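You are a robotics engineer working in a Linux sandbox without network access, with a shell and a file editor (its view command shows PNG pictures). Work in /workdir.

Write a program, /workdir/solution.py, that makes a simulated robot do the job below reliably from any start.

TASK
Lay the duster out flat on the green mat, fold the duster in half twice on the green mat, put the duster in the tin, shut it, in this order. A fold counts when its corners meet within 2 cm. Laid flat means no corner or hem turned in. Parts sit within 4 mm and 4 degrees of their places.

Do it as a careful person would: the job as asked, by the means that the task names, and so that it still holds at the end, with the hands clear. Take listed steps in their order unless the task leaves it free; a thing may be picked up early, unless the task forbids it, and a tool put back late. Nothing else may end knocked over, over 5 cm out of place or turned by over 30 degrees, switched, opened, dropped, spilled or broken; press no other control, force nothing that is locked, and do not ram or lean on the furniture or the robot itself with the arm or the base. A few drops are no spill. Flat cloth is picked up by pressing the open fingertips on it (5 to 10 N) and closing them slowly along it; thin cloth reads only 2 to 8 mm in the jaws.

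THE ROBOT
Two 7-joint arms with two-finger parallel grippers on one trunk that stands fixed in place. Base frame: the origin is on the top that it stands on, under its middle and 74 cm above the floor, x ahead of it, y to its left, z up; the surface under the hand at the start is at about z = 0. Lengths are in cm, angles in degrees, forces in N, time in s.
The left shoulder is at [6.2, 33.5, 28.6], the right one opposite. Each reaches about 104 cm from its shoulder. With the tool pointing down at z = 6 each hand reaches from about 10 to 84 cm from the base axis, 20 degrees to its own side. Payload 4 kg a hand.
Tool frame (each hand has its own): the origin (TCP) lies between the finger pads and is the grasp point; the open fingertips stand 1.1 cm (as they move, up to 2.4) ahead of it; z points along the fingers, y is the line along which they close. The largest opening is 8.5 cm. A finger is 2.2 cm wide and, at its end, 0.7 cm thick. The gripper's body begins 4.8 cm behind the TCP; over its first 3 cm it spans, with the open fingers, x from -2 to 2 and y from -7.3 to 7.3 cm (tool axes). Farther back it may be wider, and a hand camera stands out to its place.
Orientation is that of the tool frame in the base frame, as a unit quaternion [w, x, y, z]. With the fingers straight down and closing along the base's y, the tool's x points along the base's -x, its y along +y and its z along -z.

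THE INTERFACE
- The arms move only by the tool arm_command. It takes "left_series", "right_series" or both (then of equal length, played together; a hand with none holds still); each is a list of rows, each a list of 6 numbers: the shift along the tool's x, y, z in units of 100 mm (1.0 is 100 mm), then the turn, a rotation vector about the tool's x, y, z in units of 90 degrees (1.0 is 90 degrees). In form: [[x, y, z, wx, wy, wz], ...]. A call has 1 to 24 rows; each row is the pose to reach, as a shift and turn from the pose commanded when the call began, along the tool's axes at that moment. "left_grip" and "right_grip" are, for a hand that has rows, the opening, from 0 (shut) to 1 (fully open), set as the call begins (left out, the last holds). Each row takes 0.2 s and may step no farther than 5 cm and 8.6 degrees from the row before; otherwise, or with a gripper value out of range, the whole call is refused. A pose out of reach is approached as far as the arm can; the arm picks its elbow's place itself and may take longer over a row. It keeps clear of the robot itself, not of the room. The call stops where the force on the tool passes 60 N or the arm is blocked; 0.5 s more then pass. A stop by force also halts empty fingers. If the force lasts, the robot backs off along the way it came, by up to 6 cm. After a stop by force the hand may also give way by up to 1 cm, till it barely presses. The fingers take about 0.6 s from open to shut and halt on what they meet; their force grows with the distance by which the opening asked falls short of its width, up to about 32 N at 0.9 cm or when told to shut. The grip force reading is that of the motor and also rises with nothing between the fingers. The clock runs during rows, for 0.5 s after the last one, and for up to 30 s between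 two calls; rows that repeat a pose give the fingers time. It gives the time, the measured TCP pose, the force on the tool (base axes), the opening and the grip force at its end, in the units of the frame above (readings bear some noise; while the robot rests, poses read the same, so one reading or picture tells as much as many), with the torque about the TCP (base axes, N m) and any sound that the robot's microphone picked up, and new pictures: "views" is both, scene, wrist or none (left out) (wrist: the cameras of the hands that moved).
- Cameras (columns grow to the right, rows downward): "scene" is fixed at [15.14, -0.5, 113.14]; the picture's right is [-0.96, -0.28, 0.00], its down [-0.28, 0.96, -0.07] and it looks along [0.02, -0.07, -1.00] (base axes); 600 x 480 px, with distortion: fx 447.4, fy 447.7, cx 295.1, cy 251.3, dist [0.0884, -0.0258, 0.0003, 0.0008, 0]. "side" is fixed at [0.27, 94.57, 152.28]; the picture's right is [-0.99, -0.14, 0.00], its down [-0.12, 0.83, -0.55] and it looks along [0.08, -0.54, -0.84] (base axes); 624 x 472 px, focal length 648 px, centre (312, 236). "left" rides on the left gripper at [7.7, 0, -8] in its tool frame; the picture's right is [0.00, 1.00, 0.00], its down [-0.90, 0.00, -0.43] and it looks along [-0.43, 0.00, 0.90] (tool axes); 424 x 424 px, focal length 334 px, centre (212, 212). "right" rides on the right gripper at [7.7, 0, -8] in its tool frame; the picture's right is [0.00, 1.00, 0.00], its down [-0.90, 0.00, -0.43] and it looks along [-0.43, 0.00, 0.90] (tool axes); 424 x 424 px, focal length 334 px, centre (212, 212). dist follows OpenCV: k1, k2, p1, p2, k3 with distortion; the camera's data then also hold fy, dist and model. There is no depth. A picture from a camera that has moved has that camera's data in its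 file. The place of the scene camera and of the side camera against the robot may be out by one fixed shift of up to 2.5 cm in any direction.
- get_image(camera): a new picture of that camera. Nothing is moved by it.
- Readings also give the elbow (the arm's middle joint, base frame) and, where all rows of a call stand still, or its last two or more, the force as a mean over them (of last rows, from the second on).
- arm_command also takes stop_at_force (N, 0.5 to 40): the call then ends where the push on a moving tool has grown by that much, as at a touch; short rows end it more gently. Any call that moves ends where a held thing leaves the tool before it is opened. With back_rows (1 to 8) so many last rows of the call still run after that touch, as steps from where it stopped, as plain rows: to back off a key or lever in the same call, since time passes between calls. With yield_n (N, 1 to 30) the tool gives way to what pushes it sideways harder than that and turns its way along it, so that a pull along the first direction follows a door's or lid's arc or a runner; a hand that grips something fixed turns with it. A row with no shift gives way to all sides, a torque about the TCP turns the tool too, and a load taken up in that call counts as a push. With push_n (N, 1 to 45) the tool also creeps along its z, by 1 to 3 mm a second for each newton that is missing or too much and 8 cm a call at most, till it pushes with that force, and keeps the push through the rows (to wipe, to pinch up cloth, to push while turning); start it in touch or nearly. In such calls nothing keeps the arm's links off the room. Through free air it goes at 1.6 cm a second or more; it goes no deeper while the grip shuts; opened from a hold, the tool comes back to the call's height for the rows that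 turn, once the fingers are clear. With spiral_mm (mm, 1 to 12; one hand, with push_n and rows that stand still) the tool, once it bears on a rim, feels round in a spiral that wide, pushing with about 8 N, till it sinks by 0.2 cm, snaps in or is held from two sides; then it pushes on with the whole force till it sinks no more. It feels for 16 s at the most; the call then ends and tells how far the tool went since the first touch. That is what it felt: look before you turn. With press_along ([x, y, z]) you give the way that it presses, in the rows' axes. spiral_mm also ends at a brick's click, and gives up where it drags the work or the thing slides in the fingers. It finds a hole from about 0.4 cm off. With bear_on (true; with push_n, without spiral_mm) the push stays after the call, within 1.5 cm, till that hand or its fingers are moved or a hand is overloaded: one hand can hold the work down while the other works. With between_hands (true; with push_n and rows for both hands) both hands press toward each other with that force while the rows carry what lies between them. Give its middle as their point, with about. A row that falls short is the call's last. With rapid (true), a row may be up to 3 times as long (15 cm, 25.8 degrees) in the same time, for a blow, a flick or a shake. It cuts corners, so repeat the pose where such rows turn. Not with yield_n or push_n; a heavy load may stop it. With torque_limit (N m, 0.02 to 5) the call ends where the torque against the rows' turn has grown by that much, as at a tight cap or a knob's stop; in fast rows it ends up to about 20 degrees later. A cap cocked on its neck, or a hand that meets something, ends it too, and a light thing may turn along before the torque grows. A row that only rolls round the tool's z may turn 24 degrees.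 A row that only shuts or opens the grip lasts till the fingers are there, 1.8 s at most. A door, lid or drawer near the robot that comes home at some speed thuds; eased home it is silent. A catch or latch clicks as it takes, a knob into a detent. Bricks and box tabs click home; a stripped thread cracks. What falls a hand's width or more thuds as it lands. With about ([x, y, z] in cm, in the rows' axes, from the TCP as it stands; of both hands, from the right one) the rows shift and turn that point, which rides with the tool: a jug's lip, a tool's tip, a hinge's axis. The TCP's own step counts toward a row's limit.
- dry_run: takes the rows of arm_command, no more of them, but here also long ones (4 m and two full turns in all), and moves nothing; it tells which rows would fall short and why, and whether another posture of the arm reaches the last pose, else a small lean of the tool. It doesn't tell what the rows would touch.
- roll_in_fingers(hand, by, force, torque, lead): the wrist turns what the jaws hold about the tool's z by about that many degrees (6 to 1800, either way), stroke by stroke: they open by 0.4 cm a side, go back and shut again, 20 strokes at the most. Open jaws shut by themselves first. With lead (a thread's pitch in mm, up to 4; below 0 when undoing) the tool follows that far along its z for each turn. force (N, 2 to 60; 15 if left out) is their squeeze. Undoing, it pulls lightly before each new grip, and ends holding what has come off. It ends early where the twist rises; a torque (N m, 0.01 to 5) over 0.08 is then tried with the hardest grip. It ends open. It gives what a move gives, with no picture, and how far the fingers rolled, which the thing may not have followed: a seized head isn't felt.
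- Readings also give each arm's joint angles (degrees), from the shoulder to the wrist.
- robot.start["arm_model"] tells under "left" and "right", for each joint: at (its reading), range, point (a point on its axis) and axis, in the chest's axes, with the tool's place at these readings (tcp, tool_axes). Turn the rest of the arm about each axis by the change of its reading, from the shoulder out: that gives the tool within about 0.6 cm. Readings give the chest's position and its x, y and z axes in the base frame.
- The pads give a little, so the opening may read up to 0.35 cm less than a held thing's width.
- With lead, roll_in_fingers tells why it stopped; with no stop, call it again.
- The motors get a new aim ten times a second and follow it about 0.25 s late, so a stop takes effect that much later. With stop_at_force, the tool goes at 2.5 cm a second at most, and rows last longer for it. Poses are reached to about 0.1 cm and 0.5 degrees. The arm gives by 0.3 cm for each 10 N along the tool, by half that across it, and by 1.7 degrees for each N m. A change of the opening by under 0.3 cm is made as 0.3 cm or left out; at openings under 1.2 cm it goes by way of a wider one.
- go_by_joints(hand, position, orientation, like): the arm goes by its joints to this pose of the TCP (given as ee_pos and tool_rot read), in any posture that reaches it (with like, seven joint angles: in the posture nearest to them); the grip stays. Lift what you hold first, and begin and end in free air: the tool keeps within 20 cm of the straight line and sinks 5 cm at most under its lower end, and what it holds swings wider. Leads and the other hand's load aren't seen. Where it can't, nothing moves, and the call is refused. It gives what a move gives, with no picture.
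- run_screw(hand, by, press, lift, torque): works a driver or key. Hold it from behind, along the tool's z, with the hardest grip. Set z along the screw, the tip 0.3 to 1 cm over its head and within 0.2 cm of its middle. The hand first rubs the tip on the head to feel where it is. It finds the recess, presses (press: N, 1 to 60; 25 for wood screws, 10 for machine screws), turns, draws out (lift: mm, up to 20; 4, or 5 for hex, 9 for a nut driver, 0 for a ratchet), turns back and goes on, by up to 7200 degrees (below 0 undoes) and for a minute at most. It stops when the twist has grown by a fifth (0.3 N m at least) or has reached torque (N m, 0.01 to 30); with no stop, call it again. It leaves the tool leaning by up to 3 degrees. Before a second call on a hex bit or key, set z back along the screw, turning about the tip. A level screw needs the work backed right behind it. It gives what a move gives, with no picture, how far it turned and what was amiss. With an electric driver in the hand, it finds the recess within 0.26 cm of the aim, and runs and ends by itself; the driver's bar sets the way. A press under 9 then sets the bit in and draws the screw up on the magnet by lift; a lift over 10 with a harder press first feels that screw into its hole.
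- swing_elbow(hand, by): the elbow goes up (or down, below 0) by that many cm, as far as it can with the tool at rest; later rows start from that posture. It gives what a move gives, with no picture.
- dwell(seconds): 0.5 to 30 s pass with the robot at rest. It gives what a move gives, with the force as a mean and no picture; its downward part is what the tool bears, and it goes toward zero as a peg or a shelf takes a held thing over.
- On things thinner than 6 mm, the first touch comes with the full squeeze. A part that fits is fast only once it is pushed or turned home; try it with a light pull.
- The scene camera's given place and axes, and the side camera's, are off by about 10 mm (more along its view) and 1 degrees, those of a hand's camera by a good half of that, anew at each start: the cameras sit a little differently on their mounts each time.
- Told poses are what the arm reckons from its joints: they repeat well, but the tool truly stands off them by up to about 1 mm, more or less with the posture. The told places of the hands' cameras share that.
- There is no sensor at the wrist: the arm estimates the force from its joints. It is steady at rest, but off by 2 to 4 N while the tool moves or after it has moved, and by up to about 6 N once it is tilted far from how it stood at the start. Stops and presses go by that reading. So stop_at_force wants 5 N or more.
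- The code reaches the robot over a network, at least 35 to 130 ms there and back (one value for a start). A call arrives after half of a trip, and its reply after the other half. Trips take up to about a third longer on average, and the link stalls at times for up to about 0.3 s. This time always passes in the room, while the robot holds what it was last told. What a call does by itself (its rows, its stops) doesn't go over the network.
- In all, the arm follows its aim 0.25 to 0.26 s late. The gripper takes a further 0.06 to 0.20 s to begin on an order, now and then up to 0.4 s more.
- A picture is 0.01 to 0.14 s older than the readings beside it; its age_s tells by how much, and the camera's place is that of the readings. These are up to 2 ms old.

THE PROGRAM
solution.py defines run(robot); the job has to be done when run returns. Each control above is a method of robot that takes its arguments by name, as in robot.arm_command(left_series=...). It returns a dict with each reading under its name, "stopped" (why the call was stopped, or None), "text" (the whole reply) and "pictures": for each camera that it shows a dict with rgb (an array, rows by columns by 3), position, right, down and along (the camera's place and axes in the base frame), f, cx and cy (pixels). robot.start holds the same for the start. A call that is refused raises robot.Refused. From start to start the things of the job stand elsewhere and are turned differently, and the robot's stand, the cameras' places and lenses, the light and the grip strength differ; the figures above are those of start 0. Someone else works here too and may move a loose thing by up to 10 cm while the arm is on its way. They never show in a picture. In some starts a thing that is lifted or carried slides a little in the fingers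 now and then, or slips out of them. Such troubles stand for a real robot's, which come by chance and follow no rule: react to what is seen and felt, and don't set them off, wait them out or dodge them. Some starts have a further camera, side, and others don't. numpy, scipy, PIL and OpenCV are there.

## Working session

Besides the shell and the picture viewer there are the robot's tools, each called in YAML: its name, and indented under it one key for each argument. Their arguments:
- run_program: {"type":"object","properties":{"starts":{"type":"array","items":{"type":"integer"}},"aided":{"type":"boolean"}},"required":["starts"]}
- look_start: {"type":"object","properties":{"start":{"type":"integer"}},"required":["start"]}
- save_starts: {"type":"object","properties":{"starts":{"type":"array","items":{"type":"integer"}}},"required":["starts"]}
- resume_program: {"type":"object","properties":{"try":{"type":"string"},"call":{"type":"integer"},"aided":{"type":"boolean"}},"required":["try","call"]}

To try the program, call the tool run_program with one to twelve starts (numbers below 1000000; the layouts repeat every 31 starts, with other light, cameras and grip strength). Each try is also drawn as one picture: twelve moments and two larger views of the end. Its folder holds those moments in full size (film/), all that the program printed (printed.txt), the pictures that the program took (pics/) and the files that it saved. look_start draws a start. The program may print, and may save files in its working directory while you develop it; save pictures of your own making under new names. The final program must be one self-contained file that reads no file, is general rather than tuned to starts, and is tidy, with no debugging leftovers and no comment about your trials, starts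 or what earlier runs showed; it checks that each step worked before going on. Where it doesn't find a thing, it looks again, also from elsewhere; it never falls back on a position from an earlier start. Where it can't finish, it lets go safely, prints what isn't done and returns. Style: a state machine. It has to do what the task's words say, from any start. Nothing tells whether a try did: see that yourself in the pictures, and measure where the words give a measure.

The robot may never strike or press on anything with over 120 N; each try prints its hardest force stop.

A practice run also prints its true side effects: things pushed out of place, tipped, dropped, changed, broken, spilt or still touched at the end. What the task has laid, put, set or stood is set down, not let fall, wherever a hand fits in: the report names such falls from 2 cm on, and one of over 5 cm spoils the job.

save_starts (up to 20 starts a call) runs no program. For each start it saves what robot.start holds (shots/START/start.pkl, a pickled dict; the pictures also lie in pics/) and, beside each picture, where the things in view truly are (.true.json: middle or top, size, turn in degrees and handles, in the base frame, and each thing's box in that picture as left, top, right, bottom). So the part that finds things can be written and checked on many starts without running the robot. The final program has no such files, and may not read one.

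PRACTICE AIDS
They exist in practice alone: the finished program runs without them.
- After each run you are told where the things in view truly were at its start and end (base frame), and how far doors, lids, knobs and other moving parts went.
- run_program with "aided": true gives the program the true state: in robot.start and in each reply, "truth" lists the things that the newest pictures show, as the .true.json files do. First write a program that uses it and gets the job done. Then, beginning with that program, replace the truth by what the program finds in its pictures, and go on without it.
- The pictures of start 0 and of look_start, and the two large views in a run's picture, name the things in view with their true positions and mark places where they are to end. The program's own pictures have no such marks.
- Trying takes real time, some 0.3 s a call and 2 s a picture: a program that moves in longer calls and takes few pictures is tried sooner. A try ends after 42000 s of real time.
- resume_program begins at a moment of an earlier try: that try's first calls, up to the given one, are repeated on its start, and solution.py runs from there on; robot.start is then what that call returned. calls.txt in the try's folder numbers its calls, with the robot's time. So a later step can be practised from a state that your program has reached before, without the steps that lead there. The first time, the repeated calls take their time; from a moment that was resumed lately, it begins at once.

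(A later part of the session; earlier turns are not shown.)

```bash
cd /workdir; cat dev/core.py dev/arms.py
```

```text
from collections import namedtuple
from itertools import product

import cv2
import numpy as np
from scipy.ndimage import gaussian_filter1d, maximum_filter1d
from scipy.optimize import least_squares, minimize
from scipy.spatial.transform import Rotation as Rot

# ---------------------------------------------------------------- geometry

HANDS = ("left", "right")
OTHER = {"left": "right", "right": "left"}
SHOULDER = {"left": np.array([6.0, 33.0, 28.6]), "right": np.array([6.0, -33.0, 28.6])}
UPPER_ARM, FOREARM, WRIST_TO_TCP = 42.1, 31.5, 31.0
TCP_TO_TIP = 2.3
FULL_OPENING, FINGER, FINGER_LINK = 8.5, 0.7, 5.7
SAFE_GAP = 2.5
UP = np.array([0, 0, 1.0, 0, 0, 0])

# Balls that enclose the hand: x, y, z in the tool frame, and radius.
HAND_BALLS = np.array([
    [0, 1.8, 0.6, 1.3], [0, -1.8, 0.6, 1.3], [0, 2.4, -2.2, 1.7], [0, -2.4, -2.2, 1.7],
    [0, 4.6, -6.3, 2.5], [0, -4.6, -6.3, 2.5], [0, 0, -6.3, 2.8], [0, 0, -11, 4.4], [-4.2, 0, -10.5, 2.6],
    [7.9, 0, -9.3, 2.2], [4.8, 2.6, -15, 2.7], [4.8, -2.6, -15, 2.7],
    [0, 0, -17.5, 4.3], [0, 0, -24, 4.3], [0, 0, -31, 5.5]])

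# The robot's fixed parts as rods: one end, other end, radius.
FIXED_RODS = [((6, 33, 0), (6, 33, 16), 4.8), ((6, -33, 0), (6, -33, 16), 4.8),
              ((6, 33, 16), (6, 33, 29), 6.2), ((6, -33, 16), (6, -33, 29), 6.2),
              ((0, 0, -1), (0, 0, 0), 5.6), ((0, 0, 0), (0, 0, 9), 3.2), ((6.6, -2.2, 12), (6.6, 2.2, 12), 1.5),
              ((6.6, 2.2, 12), (-10, 2.2, 12), 1.5), ((6.6, -2.2, 12), (-10, -2.2, 12), 1.5),
              ((0, 0, 12), (-16, 0, 74), 2.8)]


def unit(deg):
    return np.array([np.cos(np.radians(deg)), np.sin(np.radians(deg))])


def heading(v):
    return np.degrees(np.arctan2(v[1], v[0]))


def nearest(angle, to, period=360):
    return to + (angle - to + period / 2) % period - period / 2


def dist(a, b):
    return float(np.linalg.norm(np.asarray(a, float) - b))


def pose(xy, z, yaw, lean=0.0, toward=0.0):
    """Fingertip place, heading of the hand's camera side, and lean of the hand's body."""
    return np.r_[xy[0], xy[1], z, yaw, lean * unit(toward)]


def turned(p, xy, turn):
    """Pose p, taken level to another place and turned about the upright."""
    return pose(xy, p[2], p[3] + turn, np.hypot(*p[4:]), heading(p[4:]) + turn)


def lean_matrix(p):
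    return Rot.from_rotvec(np.c_[-p[:, 5], p[:, 4], np.zeros(len(p))], degrees=True).as_matrix()


def frames(poses):
    """TCP places and tool rotations of poses."""
    p = np.atleast_2d(poses)
    turn = Rot.from_euler("z", p[:, 3:4], degrees=True).as_matrix() * [1, -1, -1]
    rot = lean_matrix(p) @ turn
    return p[:, :3] - TCP_TO_TIP * rot[:, :, 2], rot


def posture(hand, poses):
    """Elbow-up joint angles (degrees, signs of the left arm), elbows and wrists of poses."""
    tcp, rot = frames(poses)
    wrist = tcp - WRIST_TO_TCP * rot[:, :, 2]
    v = wrist - SHOULDER[hand]
    span = np.linalg.norm(v, axis=1)
    swing = np.arctan2(v[:, 1], v[:, 0])
    bend = np.arccos(np.clip((span**2 - UPPER_ARM**2 - FOREARM**2) / (2 * UPPER_ARM * FOREARM), -1, 1))
    lift = np.arccos(v[:, 2] / span) - np.arctan2(FOREARM * np.sin(bend), UPPER_ARM + FOREARM * np.cos(bend))
    upper = Rot.from_euler("ZY", np.c_[swing, lift]).as_matrix()[:, :, 2]
    m = Rot.from_euler("ZY", np.c_[swing, lift + bend]).as_matrix().transpose(0, 2, 1) @ (rot * [-1, -1, 1])
    angles = np.c_[-swing, lift, 0 * lift, bend, np.arctan2(m[:, 1, 2], m[:, 0, 2]),
                   np.arccos(np.clip(m[:, 2, 2], -1, 1)), np.arctan2(m[:, 2, 1], -m[:, 2, 0])]
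    angles = np.degrees(angles)
    angles[:, 6] = nearest(angles[:, 6], -angles[:, 0] - np.atleast_2d(poses)[:, 3])
    return angles, SHOULDER[hand] + UPPER_ARM * upper, wrist


def foresee(hand, angles, poses):
    """Joint angles and elbows along poses, each reached with the least motion of the joints, as the arm does it."""
    signs = [-1, 1, 1, 1, 1, 1, 1]
    q, course = np.radians(angles) * signs, []
    for wrist, goal in zip(posture(hand, poses)[2], frames(poses)[1] * [-1, -1, 1]):
        for _ in range(2):
            rot, axes = np.eye(3), []
            for k, angle in enumerate(q):
                axes.append(rot[:, 2 - k % 2])
                rot = Rot.from_rotvec(angle * axes[-1]).as_matrix() @ rot
            elbow, fore = SHOULDER[hand] + UPPER_ARM * axes[2], FOREARM * axes[4]
            levers = [elbow + fore - SHOULDER[hand]] * 3 + [fore] + [0 * fore] * 3
            error = np.r_[wrist - elbow - fore, Rot.from_matrix(goal @ rot.T).as_rotvec()]
            q = q + np.linalg.pinv(np.c_[np.cross(axes, levers), axes].T) @ error
        course.append(np.r_[np.degrees(q) * signs, elbow])
    return np.hsplit(np.array(course), [7])


def unwound(hand, poses):
    """Poses with their yaw counted so that the last joint is within half a turn of its middle."""
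    p = np.array(poses, float)
    p[..., 3] += 360 * np.round(posture(hand, p)[0][:, 6] / 360).reshape(p.shape[:-1])
    return p


def roll_excess(hand, xy, yaw):
    """By how much an upright hand's yaw has to change for its last joint to stay well within range."""
    roll = posture(hand, pose(xy, 10, yaw))[0][0, 6]
    return roll - np.clip(roll, -155, 155)


def joint_margin(hand, poses):
    """Degrees left to the nearest joint limit or awkward posture."""
    q = posture(hand, poses)[0]
    return np.min([141 - q[:, 3], q[:, 3] - 15, q[:, 5] - 8, 114 - q[:, 5],
                   170 - abs(q[:, 6]), 110 - abs(q[:, 4])], axis=0)


def arm_balls(hand, poses, elbow=None):
    """Centres (pose, ball, xyz) and radii of balls round the hand, forearm and upper arm."""
    tcp, rot = frames(poses)
    _, guess, wrist = posture(hand, poses)
    elbow = guess if elbow is None else np.atleast_2d(elbow)
    parts = [tcp[:, None] + np.einsum("nij,bj->nbi", rot, HAND_BALLS[:, :3]),
             np.stack([wrist + (elbow - wrist) * t for t in (0.25, 0.5, 0.75, 1)], 1),
             np.stack([elbow + (SHOULDER[hand] - elbow) * t for t in (0.2, 0.4, 0.6)], 1)]
    return np.concatenate(parts, 1), np.r_[HAND_BALLS[:, 3], 4.5, 4.5, 5.5, 6.5, 6.0, 5.5, 5.5]


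def rod_distance(points, a, b):
    a, ab = np.asarray(a, float), np.subtract(b, a)
    t = np.clip((points - a) @ ab / (ab @ ab), 0, 1)
    return np.linalg.norm(points - a - t[..., None] * ab, axis=-1)


def ball_gap(first, second):
    (a, ra), (b, rb) = first, second
    gaps = np.linalg.norm(a[:, :, None] - b[:, None], axis=-1) - ra[:, None] - rb
    return gaps.min(axis=(1, 2))


class Rect:
    """A rectangle that lies level, with the height of its top."""

    def __init__(self, centre, yaw, size, top=0.0):
        self.centre, self.yaw, self.top = np.array(centre[:2], float), float(yaw), top
        self.size = np.broadcast_to(np.asarray(size, float), 2)

    def axes(self):
        return np.array([unit(self.yaw), unit(self.yaw + 90)])

    def at(self, u, v):
        return self.centre + np.array([u, v]) @ self.axes()

    def facing(self, yaw):
        """The same rectangle, with its first axis the one nearest to yaw."""
        quarters = round((nearest(self.yaw, yaw, 90) - self.yaw) / 90)
        return Rect(self.centre, self.yaw + 90 * quarters, np.roll(self.size, quarters), self.top)

    def corners(self):
        return np.array([self.at(*(self.size / 2 * s)) for s in ((1, 1), (-1, 1), (-1, -1), (1, -1))])

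    def rim(self, count=3):
        """Points round the outline, so many to a side."""
        corners = self.corners()
        return np.vstack([np.linspace(a, b, count, endpoint=False) for a, b in zip(corners, np.roll(corners, -1, 0))])

    def outside(self, xy):
        """Signed distance of points from the outline, below zero inside."""
        d = abs((np.asarray(xy)[..., :2] - self.centre) @ self.axes().T) - self.size / 2
        return np.linalg.norm(np.maximum(d, 0), axis=-1) + np.minimum(d.max(axis=-1), 0)

    def gap(self, points):
        return np.hypot(np.maximum(self.outside(points), 0), np.maximum(points[..., 2] - self.top, 0))


def clearance(hand, poses, boxes=()):
    """Smallest gap of the arm to the table, the robot's fixed parts, its own upper arm and boxes."""
    centres, radii = arm_balls(hand, poses)
    n = len(HAND_BALLS)
    gaps = [(centres[:, 2:, 2] - radii[2:]).min(1) + 1.0,
            ball_gap((centres[:, :n - 1], radii[:n - 1]), (centres[:, -3:], radii[-3:]))]
    gaps += [(rod_distance(centres[:, :-2], a, b) - r - radii[:-2]).min(1) for a, b, r in FIXED_RODS]
    gaps += [(box.gap(centres) - radii).min(1) for box in boxes]
    return np.min(gaps, axis=0)


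def room_for(hand, poses, boxes, other=None):
    """Gap (cm) of poses to everything, the other arm's balls included; limits count as gaps."""
    gaps = [clearance(hand, poses, boxes), 1 + joint_margin(hand, poses) / 3,
            (56 - np.linalg.norm(np.atleast_2d(poses)[:, 4:], axis=1)) / 4]
    if other is not None:
        gaps.append(ball_gap(arm_balls(hand, poses), other))
    return np.min(gaps, axis=0)


SWERVES = np.array([(0, 0, 0, yaw, x, y) for yaw in range(-40, 41, 20) for x in range(-40, 41, 8)
                    for y in range(-40, 41, 8) if np.hypot(x, y) <= 42], float)
SWERVE_COST = ((SWERVES / [1, 1, 1, 40, 24, 24])**2).sum(1)
SWERVE_STEP = (SWERVES[:, None, 3:] - SWERVES[:, 3:]) / [20, 8, 8]
SWERVE_STEP = np.where(abs(SWERVE_STEP).max(-1) > 1, np.inf, 0.4 * (SWERVE_STEP**2).sum(-1))


def swerve(hand, poses, boxes, other, fixed_end):
    """Leans and turns the hand along a fingertip path as little as keeps the arm clear."""
    cost, came_from = np.where(SWERVE_COST == 0, 0, np.inf), []
    for i in range(1, len(poses)):
        beside = other and (other[0][[min(i, len(other[0]) - 1)]], other[1])
        room = room_for(hand, poses[i] + SWERVES, boxes, beside)
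        total = cost[:, None] + SWERVE_STEP
        came_from.append(total.argmin(0))
        cost = total.min(0) + SWERVE_COST + 3 * np.maximum(SAFE_GAP - room, 0)**2
    chosen = [SWERVE_COST.argmin() if fixed_end else cost.argmin()]
    for back in came_from[::-1]:
        chosen.append(back[chosen[-1]])
    offsets = SWERVES[chosen[::-1]]
    offsets[1:-1] = (offsets[:-2] + 2 * offsets[1:-1] + offsets[2:]) / 4
    return poses + offsets


# ---------------------------------------------------------------- arms

MIRROR = {"left": np.ones(7), "right": np.array([-1, 1, -1, 1, -1, 1, -1])}
JOINT_LIMITS = np.array([175, 126, 175, 145, 175, 117, 175])
ELBOW_ROOM = 14.0
SWING_HEIGHT = 16.0


class Trouble(Exception):
    """A step did not go as planned."""


class Arms:
    """Moves both hands through poses given in the base frame."""

    def __init__(self, robot):
        self.robot, self.reading = robot, robot.start
        self.boxes, self.shut = [], dict.fromkeys(HANDS, False)

    def tcp(self, hand):
        w, x, y, z = self.reading[hand + "_tool_rot"]
        return np.array(self.reading[hand + "_ee_pos"], float), Rot.from_quat([x, y, z, w]).as_matrix()

    def width(self, hand):
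        return self.reading[hand + "_grip_width"]

    def holds(self, hand):
        """Whether the fingers are shut on something."""
        return self.shut[hand] and self.width(hand) > 0.015

    def force(self, hand):
        return np.array(self.reading[hand + "_wrist_force"], float)

    def where(self, hand):
        """The hand's pose, with its yaw counted the way the last joint has turned."""
        place, rot = self.tcp(hand)
        p = pose(place + TCP_TO_TIP * rot[:, 2], place[2] + TCP_TO_TIP * rot[2, 2], 0,
                 np.degrees(np.arccos(np.clip(-rot[2, 2], -1, 1))), heading(-rot[:, 2]))
        p[3] = heading((lean_matrix(p[None])[0].T @ rot)[:, 0])
        q = posture(hand, p)[0][0]
        turned = self.reading[hand + "_joint angles"][6] * MIRROR[hand][6]
        p[3] += 360 * np.round((q[6] - turned) / 360)
        return p

    def balls(self, hand):
        return arm_balls(hand, self.where(hand), self.reading[hand + "_elbow"])

    def trace(self, routes, step=3.5, turn=7.5):
        """Evenly spaced poses from where the hands are through their waypoints."""
        ways = {h: [self.where(h)] + list(np.atleast_2d(r)) for h, r in routes.items()}
        legs = max(map(len, ways.values()))
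        ways = np.array([w + w[-1:] * (legs - len(w)) for w in ways.values()])
        rows = []
        for a, b in zip(ways.swapaxes(0, 1)[:-1], ways.swapaxes(0, 1)[1:]):
            lean = np.linalg.norm(np.vstack([a, b])[:, 4:], axis=1).max()
            spin = np.linalg.norm((b - a)[:, 3:], axis=1).max() * (1 + lean / 220)
            shift = np.linalg.norm((b - a)[:, :3], axis=1).max() + TCP_TO_TIP * np.radians(spin) / 2
            n = int(np.ceil(max(shift / step, spin / turn, 1)))
            rows += [a + (b - a) * k / n for k in range(1, n + 1)]
        return dict(zip(routes, np.array(rows).swapaxes(0, 1)))

    def series(self, hand, poses):
        place, rot = self.tcp(hand)
        places, rots = frames(poses)
        turns = Rot.from_matrix(rot.T @ rots).as_rotvec(degrees=True)
        return np.c_[(places - place) @ rot / 10, turns / 90].tolist()

    def play(self, rows, grip=None, views="none", **options):
        """Runs rows of poses, in as many calls as they need; False if a call was stopped."""
        count = len(next(iter(rows.values())))
        self.shut.update({h: opening == 0 for h, opening in (grip or {}).items()})
        for part in np.array_split(np.arange(count), -(-count // 24)):
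            call = {h + "_series": self.series(h, r[part]) for h, r in rows.items()}
            call.update({h + "_grip": opening / FULL_OPENING for h, opening in (grip or {}).items()})
            self.reading = self.robot.arm_command(views=views if part[-1] == count - 1 else "none", **call, **options)
            stopped = self.reading["stopped"] or ""
            self.shut.update({h: False for h in rows if "thing left the tool" in stopped and h + " hand" in stopped})
            if stopped or "out of reach" in self.reading["text"]:
                return False
        return True

    def move(self, routes, step=3.5, turn=7.5, **options):
        return self.play(self.trace(routes, step, turn), **options)

    def hold(self, hands, rows, **options):
        return self.play({h: np.tile(self.where(h), (rows, 1)) for h in hands}, **options)

    def margin(self, rows):
        """Smallest gap (cm) along rows of poses; near joint limits count as small gaps."""
        balls = {h: arm_balls(h, rows[h]) if h in rows else self.balls(h) for h in HANDS}
        gaps = [ball_gap(balls["left"], balls["right"])]
        for hand, poses in rows.items():
            gaps += [clearance(hand, poses, self.boxes), 1 + joint_margin(hand, poses) / 3]
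        return np.min(gaps, axis=0)

    def steer(self, routes, fixed_end=True, step=2.5):
        """Poses along the routes, with the hands leaned and turned where they lack room."""
        plain = {h: np.vstack([self.where(h), r]) for h, r in self.trace(routes, step, 7.5).items()}
        rows = dict(plain)
        for mind_other in (False, True):
            for hand in rows:
                other = arm_balls(OTHER[hand], rows[OTHER[hand]]) if OTHER[hand] in rows else self.balls(OTHER[hand])
                if OTHER[hand] in rows and not mind_other:
                    other = None
                if room_for(hand, rows[hand], self.boxes, other)[2:].min(initial=np.inf) < SAFE_GAP - 0.7:
                    rows[hand] = swerve(hand, plain[hand], self.boxes, other, fixed_end)
        return {h: r[1:] for h, r in rows.items()}

    def set_posture(self, hand, p):
        """Takes the arm to pose p with its elbow straight up."""
        place, rot = frames(p)
        angles = posture(hand, p)[0][0] * MIRROR[hand]
        x, y, z, w = Rot.from_matrix(rot[0]).as_quat()
        self.reading = self.robot.go_by_joints(hand=hand, position=place[0].tolist(),
                                               orientation=[float(w), float(x), float(y), float(z)],
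                                               like=angles.tolist())

    def touch(self, hand, p, force=5):
        """Lowers a hand toward pose p till it meets something; False if it meets nothing."""
        return not self.move({hand: p}, step=0.5, stop_at_force=force)

    def press(self, hand, poses, push, **options):
        """Runs rows of poses with the hand pushing straight down."""
        return self.play({hand: np.array(poses)}, push_n=float(np.clip(push, 2, 40)),
                         press_along=(-self.tcp(hand)[1][2]).tolist(), **options)

    def bear_on(self, hand, p, opening, push):
        """Sets the fingertips on what lies at pose p; gives the force reading that stands for no push."""
        self.move({hand: [p + 4 * UP, p + UP]}, step=2.5, grip={hand: opening})
        zero = np.clip(self.force(hand)[2], -1, 4)
        self.touch(hand, p - 1.6 * UP)
        self.press(hand, [self.where(hand)] * 2, zero + push)
        return zero

    def pinch(self, hand, p, opening, push, inward=None):
        """Presses the open fingertips down at pose p and closes them along what they stand on.

        If inward is given, the finger on that side pins all layers and the other pushes their edges up to it.
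        """
        def close(width, force, shift):
            self.press(hand, [self.where(hand) + pose(shift, 0, 0)] * 3, zero + force, grip={hand: width})

        zero, across, stages = self.bear_on(hand, p, opening, push), np.zeros(2), 1
        if inward is not None:
            across, stages = unit(inward), round((opening - 1.4) / 0.7)
        for width in np.linspace(opening, 1.4, stages + 1)[1:]:
            close(width, push, across * (opening - 1.4) / stages / 2)
        close(0.5, 4, 0.3 * across)
        close(0, 3, 0.15 * unit(p[3]))
        self.hold([hand], 1)
        self.move({hand: self.where(hand) + 0.6 * UP})
        return self.holds(hand)

    def glide(self, routes, fixed_end=True, step=3.5, **options):
        """Moves along routes with the hands leaned as they need; a way without room is refused."""
        rows = self.trace(self.steer(routes, fixed_end, step), 4.4, 7.9)
        if self.margin(rows)[2:].min(initial=np.inf) < -1.0:
            raise Trouble("there is no room for the arms")
        return self.play(rows, **options)

    def strain(self, hand, poses):
        """Whether the elbow would come near a wall along poses, and whether it would stray from being straight up."""
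        angles, elbows = foresee(hand, self.reading[hand + "_joint angles"] * MIRROR[hand], poses)
        _, lift, roll, *_ = angles[-1]
        return (min(box.gap(elbows).min() for box in self.boxes) < ELBOW_ROOM,
                abs(roll) > np.clip(25 + 1.5 * lift, 25, 70) or (abs(angles) > JOINT_LIMITS - 2).any())

    def swing(self, hand, goal, **options):
        """Takes an empty hand to a pose by the arm's joints, which sets the elbow straight again."""
        start = self.where(hand)
        if start[2] < SWING_HEIGHT - 1:
            self.glide({hand: start + UP * (SWING_HEIGHT - start[2])}, fixed_end=False)
        try:
            self.set_posture(hand, goal + UP * max(SWING_HEIGHT - goal[2], 0))
        except self.robot.Refused:
            return False
        return self.glide({hand: goal}, **options)

    def way(self, hand, goal, height=11.0):
        """Rows from a hand to a pose, over what stands on the table and round the robot."""
        start = self.where(hand)
        near = dist(start[:2], goal[:2]) < 7
        rise, drop = (p + UP * max(0 if near else height - p[2], 0) for p in (start, goal))
        middle, best = (rise + drop) / 2, None
        for x, y, z in ((0, 0, 0), (10, 0, 6), (20, 0, 8), (10, -12, 6), (10, 12, 6), (0, 0, 16)):
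            route = [rise, middle + [x, y, z, 0, 0, 0], drop, goal]
            route = [b for a, b in zip([start] + route, route) if dist(a, b) > 0.01] or [goal]
            rows = self.trace(self.steer({hand: route}, step=4.0), 4.4, 7.9)
            gaps = self.margin(rows)
            merit = gaps[1:].min(initial=SAFE_GAP) - min(gaps[0], gaps[-1], SAFE_GAP)
            if best is None or merit > best[0]:
                best = merit, rows if gaps[1:].min(initial=SAFE_GAP) > -1.0 else None
            if merit > -1.2:
                break
        return best[1]

    def travel(self, hand, goal, **options):
        """Takes an empty hand to a pose."""
        rows = self.way(hand, goal)
        if rows and not any(self.strain(hand, rows[hand])) and self.play(rows, **options):
            return
        if not self.swing(hand, goal, **options):
            rows = self.way(hand, goal)
            if not rows or self.strain(hand, rows[hand])[0] or not self.play(rows, **options):
                raise Trouble(f"the {hand} hand does not get through")
```

```bash
cd /workdir; cat dev/sight.py dev/cloth.py dev/eyes.py
```

```text
# ---------------------------------------------------------------- pictures

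CAMERA_PLACE = np.array([7.7, 0, -8.0])
CAMERA_AIM = np.array([-0.33, 0, 0.944])
MOUNT_ERROR = (0.5, 0.5, 0.7, 0.5, 0.5, 0.5)
MAT_SIDE = 37.1
TINT_LEVEL = {"yellow": 0.33, "green": 0.22, "blue": 0.25}
FIXED_BALLS = (np.vstack([np.linspace(a, b, 2 + int(dist(a, b) / 2)) for a, b, _ in FIXED_RODS]),
               np.hstack([np.full(2 + int(dist(a, b) / 2), r) for a, b, r in FIXED_RODS]))


def white_gains(rgb):
    """Channel gains that make the greyish parts of a picture grey."""
    pixels = rgb.reshape(-1, 3).astype(float)
    top, low = pixels.max(1), pixels.min(1)
    greys = pixels[(top - low < 0.25 * top) & (top > 40) & (top < 245)]
    if len(greys) < 1000:
        return np.ones(3)
    return 1 / np.median(greys / greys.mean(1, keepdims=True), axis=0)


class Sight:
    """One picture: its camera, how yellow, green and blue it is, and where the robot hides the room."""

    def __init__(self, picture, gains, fix, balls, opening=None):
        self.told_place = np.array(picture["position"], float)
        self.told_axes = np.array([picture["right"], picture["down"], picture["along"]], float).T
        self.focal = np.array([picture["f"], picture.get("fy", picture["f"])], float)
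        self.middle = np.array([picture["cx"], picture["cy"]], float)
        self.lens = picture.get("dist", (0,) * 5)
        self.correct(fix)
        r, g, b = cv2.GaussianBlur((picture["rgb"] * gains).astype(np.float32), (0, 0), 0.7).transpose(2, 0, 1)
        top = np.max([r, g, b], axis=0) + 10
        self.tint = {"yellow": np.minimum(r - b, 1.3 * (g - b)) / top, "green": np.minimum(g - r, 2 * (g - b)) / top,
                     "blue": np.minimum(b - r, 1.6 * (b - g)) / top}
        self.clear = np.pad(np.ones(np.array(r.shape) - 6, np.uint8), 3)
        for centre, radius in zip(*balls):
            depth = (centre - self.place) @ self.axes[:, 2]
            if depth > max(radius, 0.5 * dist(centre, self.place)):
                size = radius * self.focal[0] * dist(centre, self.place) / depth**2
                cv2.circle(self.clear, self.pixels(centre).round().astype(int).tolist(), int(size), 0, -1)
        if opening is not None:
            rows, columns = np.indices(r.shape) - self.middle[::-1, None, None]
            self.clear[(rows > 25 + 3 * opening) & (abs(columns) > 13 * opening - 18) | (rows > 180)] = 0

    def correct(self, fix):
        """Shifts (cm) and turns (degrees) the camera in its own axes."""
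        self.place = self.told_place + self.told_axes @ fix[:3]
        self.axes = self.told_axes @ Rot.from_rotvec(fix[3:], degrees=True).as_matrix()

    def pixels(self, points):
        p = (points - self.place) @ self.axes
        x, y = np.clip(np.moveaxis(p[..., :2] / np.maximum(p[..., 2:], 1e-3), -1, 0), -1.5, 1.5)
        k1, k2, p1, p2, k3 = self.lens
        r = np.minimum(x * x + y * y, 1.2)
        gain = 1 + k1 * r + k2 * r**2 + k3 * r**3
        bent = [x * gain + 2 * p1 * x * y + p2 * (r + 2 * x * x), y * gain + p1 * (r + 2 * y * y) + 2 * p2 * x * y]
        return np.stack(bent, -1) * self.focal + self.middle

    def ground(self, pixels, z):
        """Where the rays of a hand camera's pixels meet the level z."""
        rays = np.c_[(pixels - self.middle) / self.focal, np.ones(len(pixels))] @ self.axes.T
        return self.place[:2] + rays[:, :2] * ((z - self.place[2]) / np.minimum(rays[:, 2:], -1e-3))

    def sample(self, points, colour, blue_hides):
        """Whether each point of a grid has the colour, and whether it can be seen."""
        at = self.pixels(points).astype(np.float32)
        clear = self.clear.copy()
        if colour == "yellow" and blue_hides:
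            clear[cv2.dilate(np.uint8(self.tint["blue"] > TINT_LEVEL["blue"]), None, iterations=2) > 0] = 0
        return (cv2.remap(self.tint[colour], at, None, cv2.INTER_LINEAR) > TINT_LEVEL[colour],
                cv2.remap(clear, at, None, cv2.INTER_NEAREST) > 0)

    def outline(self, colour):
        """Pixels on the outer edges of a colour's large patches, where nothing lies over them."""
        fine = np.uint8(cv2.resize(self.tint[colour], None, fx=3, fy=3) > TINT_LEVEL[colour])
        fine = cv2.morphologyEx(fine, cv2.MORPH_CLOSE, cv2.getStructuringElement(cv2.MORPH_ELLIPSE, (25, 25)))
        patches = cv2.findContours(fine, cv2.RETR_EXTERNAL, cv2.CHAIN_APPROX_NONE)[0]
        points = np.vstack([np.zeros((0, 2))] + [p[::8, 0] for p in patches if len(p) > 300]) / 3 - 1 / 3
        plain = self.clear.copy()
        for other in {"yellow", "blue"} - {colour}:
            plain[self.tint[other] > TINT_LEVEL[other]] = 0
        columns, rows = points.round().astype(int).T
        return points[cv2.erode(plain, None, iterations=4)[rows, columns] > 0]


class Chart:
    """A view of one colour from straight above, merged from sights."""

    def __init__(self, sights, colour, centre, reach, cell, z=0.3, blue_hides=True):
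        self.cell, self.origin = cell, np.asarray(centre[:2], float) - reach
        steps = np.arange(0, 2 * reach, cell)
        self.xy = np.stack(np.meshgrid(steps, steps), -1) + self.origin
        points = np.dstack([self.xy, np.full(self.xy.shape[:2], z)])
        coloured, visible = np.array([s.sample(points, colour, blue_hides) for s in sights]).swapaxes(0, 1)
        self.seen = visible.any(0)
        self.seen[[0, -1]] = self.seen[:, [0, -1]] = False
        self.mask = self.seen & (coloured | ~visible).all(0)

    def places(self, cells):
        return self.origin + np.asarray(cells) * self.cell

    def read(self, grid, xy):
        cells = np.clip(np.round((np.asarray(xy) - self.origin) / self.cell).astype(int), 0, len(grid) - 1)
        return grid[cells[..., 1], cells[..., 0]]

    def disc(self, radius):
        n = int(round(radius / self.cell))
        return np.uint8(np.hypot(*np.mgrid[-n:n + 1, -n:n + 1]) <= n + 0.3)

    def keep_largest(self, gap):
        """Drops all but the largest patch, with its narrow gaps and its holes filled."""
        closed = cv2.morphologyEx(np.uint8(self.mask), cv2.MORPH_CLOSE, self.disc(gap))
        patches = cv2.findContours(closed, cv2.RETR_EXTERNAL, cv2.CHAIN_APPROX_NONE)[0]
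        self.rim, filled = np.zeros((0, 2)), np.zeros_like(closed)
        if patches:
            rim = max(patches, key=cv2.contourArea)
            self.rim = self.places(rim[:, 0])
            cv2.drawContours(filled, [rim], 0, 1, -1)
        self.mask = filled > 0
        self.area = self.mask.sum() * self.cell**2
        return self


def bounding(points, top=0.0):
    centre, size, yaw = cv2.minAreaRect(np.float32(points))
    return Rect(centre, yaw, size, top)


def calibrate(sights, mat):
    """The mat, and each hand camera's small offset on its mount, from the mat's edges in several sights."""
    edges = [(hand, s, s.outline("green")) for hand, s in sights]
    edges = [(hand, s, e[abs(mat.outside(s.ground(e, mat.top))) < 2.5]) for hand, s, e in edges]

    def unpack(v):
        return Rect(v[:2], v[2], v[3:5], mat.top), {"left": v[5:11], "right": v[11:]}

    def misfit(v, limit):
        rect, fixes = unpack(v)
        parts = [v[5:] / np.tile(MOUNT_ERROR, 2), [7 * (rect.size.mean() - MAT_SIDE)]]
        for hand, s, e in edges:
            s.correct(fixes[hand])
            parts.append(limit * np.tanh(rect.outside(s.ground(e, rect.top)) / limit) / 0.6)
        return np.hstack(parts)

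    v = np.r_[mat.centre, mat.yaw, mat.size, np.zeros(12)]
    for limit in (2.0, 0.3):
        v = least_squares(misfit, v, args=(limit,), max_nfev=40).x
    return unpack(v)


def find_squares(sights, side, centre, reach, least):
    """Blue squares near a place, best first, each with whether it has a knob in its middle."""
    chart, cloth = (Chart(sights, colour, centre, reach + side, 0.5, 2.0, False) for colour in ("blue", "yellow"))
    plain = chart.seen & ~chart.mask & ~cloth.mask
    votes = np.float32(chart.mask) - plain
    offsets = np.stack(np.meshgrid(*[np.arange(-32, 33) * chart.cell] * 2), -1)
    yaws, scores = np.arange(0, 90, 6), []
    for yaw in yaws:
        outside = Rect((0, 0), yaw, side).outside(offsets)
        kernel = (outside < 0) - 0.5 * ((outside > 1) & (outside < 3.5))
        scores.append(cv2.filter2D(votes, -1, kernel / (outside < 0).sum(), borderType=cv2.BORDER_CONSTANT))
    scores, found = np.array(scores) * (np.linalg.norm(chart.xy - centre, axis=-1) < reach), []
    while len(found) < 2 and scores.max() > least:
        k, row, column = np.unravel_index(scores.argmax(), scores.shape)
        square = Rect(chart.xy[row, column], yaws[k], side)
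        scores[:, square.outside(chart.xy) < 0.35 * side] = 0
        middle = np.linalg.norm(chart.xy - square.centre, axis=-1) < 4
        found.append((square, (middle & plain).sum() * chart.cell**2 > 2))
    return found


def fit_box(sights, guess, top):
    """Fits the outline of a blue box to the sights; gives it with the share of its outline that fits."""
    levels = np.linspace(0, top, 5)
    rays = np.hstack([[s.ground(e, z) for z in levels] for s in sights for e in [s.outline("blue")]])
    rays = rays[:, abs(guess.outside(rays).min(0)) < 2.5]
    if rays.shape[1] < 30:
        return guess, 0.0

    def misfit(v):
        return np.r_[Rect(v[:2], v[2], v[3]).outside(rays).min(0), v[3] - guess.size[0]]

    v = np.r_[guess.centre, guess.yaw, guess.size[0]]
    for scale in (0.6, 0.08):
        v = least_squares(misfit, v, loss="cauchy", f_scale=scale, max_nfev=40).x
    box = Rect(v[:2], v[2], v[3], top)
    fitting = rays[-1, abs(misfit(v)[:-1]) < 0.2] - box.centre
    return box, len(np.unique(np.degrees(np.arctan2(fitting[:, 1], fitting[:, 0])) // 15)) / 24


# ---------------------------------------------------------------- the duster's outline

SIDE = 27.8
DIAGONAL = 39.1
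FOLDED = SIDE / 2 + 0.2
RIM_STEP = 0.1


class Tip:
    """A point of the outline that juts out; quality tells how much it looks like a plain corner."""

    def __init__(self, place, inward, quality):
        self.place, self.inward, self.quality = place, inward, quality


def line_through(points):
    """Middle of points and their direction, from the first to the last."""
    middle = points.mean(0)
    along = np.linalg.svd(points - middle, full_matrices=False)[2][0]
    return middle, along * np.sign(along @ (points[-1] - points[0]))


def cross(a, b):
    return a[..., 0] * b[..., 1] - a[..., 1] * b[..., 0]


class Outline(Chart):
    """The duster as seen from above: its rim, anticlockwise in even steps, and its tips."""

    def __init__(self, sights, centre, reach, z=0.3):
        super().__init__(sights, "yellow", centre, reach, RIM_STEP, z)
        self.keep_largest(RIM_STEP)
        self.tips, self.open = [], np.zeros(len(self.rim), bool)
        if self.area > 4:
            rim = gaussian_filter1d(self.rim[::-1], 1.5, axis=0, mode="wrap")
            walked = np.r_[0, np.linalg.norm(np.diff(rim, axis=0), axis=1).cumsum()]
            self.rim = np.c_[tuple(np.interp(np.arange(0, walked[-1], RIM_STEP), walked, c) for c in rim.T)]
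            self.open = self.read(cv2.erode(np.uint8(self.seen | self.mask), self.disc(0.4), borderValue=0), self.rim) > 0
            self.centre = self.xy[self.mask].mean(0)
            self.find_tips()

    def stretch(self, first, last):
        return np.arange(first, last) % len(self.rim)

    def find_tips(self):
        before, after = self.rim - np.roll(self.rim, 12, 0), np.roll(self.rim, -12, 0) - self.rim
        turn = np.degrees(np.arctan2(cross(before, after), (before * after).sum(1)))
        for i in np.flatnonzero((turn > 32) & (turn == maximum_filter1d(turn, 25, mode="wrap"))):
            if not self.open[self.stretch(i - 20, i + 20)].all():
                continue
            (a, to_tip), (b, away) = (line_through(self.rim[self.stretch(i + k, i + k + 17)]) for k in (-21, 5))
            angle = 180 - np.degrees(np.arctan2(cross(to_tip, away), to_tip @ away))
            apex = a + to_tip * cross(b - a, away) / max(cross(to_tip, away), 0.2)
            blunt = np.linalg.norm(self.rim[self.stretch(i - 5, i + 6)] - apex, axis=1).min()
            quality = np.exp(-((angle - 88) / 26)**2 - (max(blunt - 0.2, 0) / 0.3)**2)
            self.tips.append(Tip(apex if blunt < 0.4 else self.rim[i], heading(away - to_tip), quality))

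    def fit(self, size):
        """The rectangle of a size whose sides follow most of the outline without cutting through it."""
        rim, half = self.rim[self.open | (self.open.sum() < 30)][::3], np.asarray(size) / 2
        tries = []
        for yaw in range(0, 180, 2):
            axes = np.array([unit(yaw), unit(yaw + 90)])
            along = self.rim @ axes.T
            tries += [Rect(np.array(c) @ axes, yaw, size) for c in product(*zip(along.min(0) + half, along.max(0) - half))]
        gaps = np.array([rect.outside(rim) for rect in tries])
        best = tries[(np.exp(-(gaps / 0.5)**2) - 2 * (gaps > 0.8)).sum(1).argmax()]
        v = least_squares(lambda v: Rect(v[:2], v[2], size).outside(rim), np.r_[best.centre, best.yaw],
                          loss="cauchy", f_scale=0.3, max_nfev=20).x
        return Rect(v[:2], v[2], size)

    def tip_near(self, place, within):
        """The most corner-like tip near a place, if there is one."""
        return max((t for t in self.tips if dist(t.place, place) < within), key=lambda t: t.quality, default=None)

    def corner_tips(self, rect):
        """The tips at a rectangle's corners; where none is seen, the corner or the outline's nearest point stands in."""
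        tips = []
        for k, corner in enumerate(rect.corners()):
            tip, gaps = self.tip_near(corner, 3.5), np.linalg.norm(self.rim - corner, axis=1)
            place = tip.place if tip else self.rim[gaps.argmin()] if self.open[gaps.argmin()] else corner
            tips.append(Tip(place, rect.yaw + 225 + 90 * k, tip.quality + 0.01 if tip else 0))
        return tips

    def share(self, rect):
        """The duster's area against a rectangle's, counting what is hidden of the rectangle as covered."""
        hidden = ~self.seen & ~self.mask & (rect.outside(self.xy) < 0)
        return (self.area + hidden.sum() * self.cell**2) / rect.size.prod()

    def farthest(self, direction):
        """The point of the outline that lies farthest in a direction."""
        place = self.rim[(self.rim @ unit(direction)).argmax()]
        return Tip(place, heading(self.centre - place), 0)

    def rim_toward(self, place, direction):
        """Where a line from a place inside the outline leaves it."""
        offsets = self.rim - place
        return self.rim[(offsets @ unit(direction) / np.linalg.norm(offsets, axis=1)).argmax()]

    def misfit(self, rect):
        """How far (cm) the outline falls short of a rectangle at the most, and how far it juts out of it."""
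        gaps = rect.outside(self.rim[self.open])
        return -gaps.min(initial=0), gaps.max(initial=0)

    def flaws(self, tips):
        """By how much (cm) the diagonals between four tips fall short, and the outline bulges beyond them."""
        corners = np.array([tip.place for tip in tips])
        sides = np.roll(corners, -1, 0) - corners
        beyond = cross(self.rim[self.open][:, None] - corners, sides) / np.maximum(np.linalg.norm(sides, axis=1), 1)
        return DIAGONAL - np.linalg.norm(corners[:2] - corners[2:], axis=1).min(), beyond.max(initial=0)

    def differs(self, earlier):
        """Whether this outline, as far as it is seen, is not where an earlier one was."""
        rims = [self.rim[self.open][::5], earlier.rim[earlier.open][::5]]
        rims[1] = rims[1][self.read(cv2.erode(np.uint8(self.seen), self.disc(1.0)), rims[1]) > 0]
        rims[0] = rims[0][earlier.read(cv2.erode(np.uint8(earlier.seen), self.disc(1.0)), rims[0]) > 0]
        if not len(self.rim):
            return True
        gaps = np.hstack([np.linalg.norm(a[:, None] - b[::3], axis=-1).min(1) for a, b in zip(rims, (earlier.rim, self.rim))])
        return len(gaps) > 0 and np.mean(gaps > 1.5) > 0.35


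# ---------------------------------------------------------------- looking

class Eyes:
    """Takes pictures, from wherever a thing can be seen best."""

    def __init__(self, robot, arms):
        self.robot, self.arms = robot, arms
        self.gains = {name: white_gains(p["rgb"]) for name, p in robot.start["pictures"].items()}
        self.fixes = {name: np.zeros(6) for name in self.gains}

    def hiding(self, but=None):
        """Balls round the robot's parts, except for one hand."""
        parts = [FIXED_BALLS]
        for hand in HANDS:
            centres, radii = self.arms.balls(hand)
            first = len(HAND_BALLS) if hand == but else 0
            parts.append((centres[0, first:], radii[first:]))
        return np.vstack([c for c, _ in parts]), np.hstack([r for _, r in parts])

    def snap(self, camera, close=False):
        if camera in HANDS:
            self.arms.hold([camera], 1, views="wrist")
            picture, opening = self.arms.reading["pictures"][camera], self.arms.width(camera)
        else:
            picture, opening = self.robot.get_image(camera=camera)["pictures"][camera], None
        return Sight(picture, self.gains[camera], self.fixes[camera], ((), ()) if close else self.hiding(camera), opening)

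    def viewpoint(self, hand, xy, height, reach, yaw=None):
        """The pose from which a hand's camera best sees a round place on the table."""
        poses = np.array([pose((0, 0), 0, y, lean, y) for y in range(0, 360, 15) for lean in (-32, -20, -8, 4, 16)])
        tcp, rot = frames(poses)
        eye, aim = tcp + rot @ CAMERA_PLACE, rot @ CAMERA_AIM
        wanted = np.r_[xy[:2], 0] + aim * height / aim[:, 2:]
        poses[:, :3] = wanted - eye
        poses = unwound(hand, poses)
        ring = np.array([np.r_[xy[:2] + reach * unit(a), 0] for a in range(0, 360, 30)])
        other = self.arms.balls(OTHER[hand])
        centres, radii = np.vstack([FIXED_BALLS[0], other[0][0]]), np.r_[FIXED_BALLS[1], other[1]]
        hidden = [np.mean([(rod_distance(centres, e, p) < radii).any() for p in ring]) for e in wanted]
        here = self.arms.where(hand)
        turn = abs(poses[:, 3] - here[3]) / 150 if yaw is None else abs(nearest(poses[:, 3], yaw) - yaw) / 30
        cost = (2 * np.maximum(SAFE_GAP + 1 - room_for(hand, poses, self.arms.boxes, other), 0) + turn
                + 3 * np.array(hidden) + np.degrees(np.arccos(-aim[:, 2])) / 20
                + np.maximum(abs(posture(hand, poses)[0][:, 6]) - 130, 0) / 10)
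        return poses[cost.argmin()]

    def look(self, hand, xy, height, reach=10.0, yaw=None):
        self.arms.travel(hand, self.viewpoint(hand, xy, height, reach, yaw), grip={hand: FULL_OPENING})
        return self.snap(hand)
```

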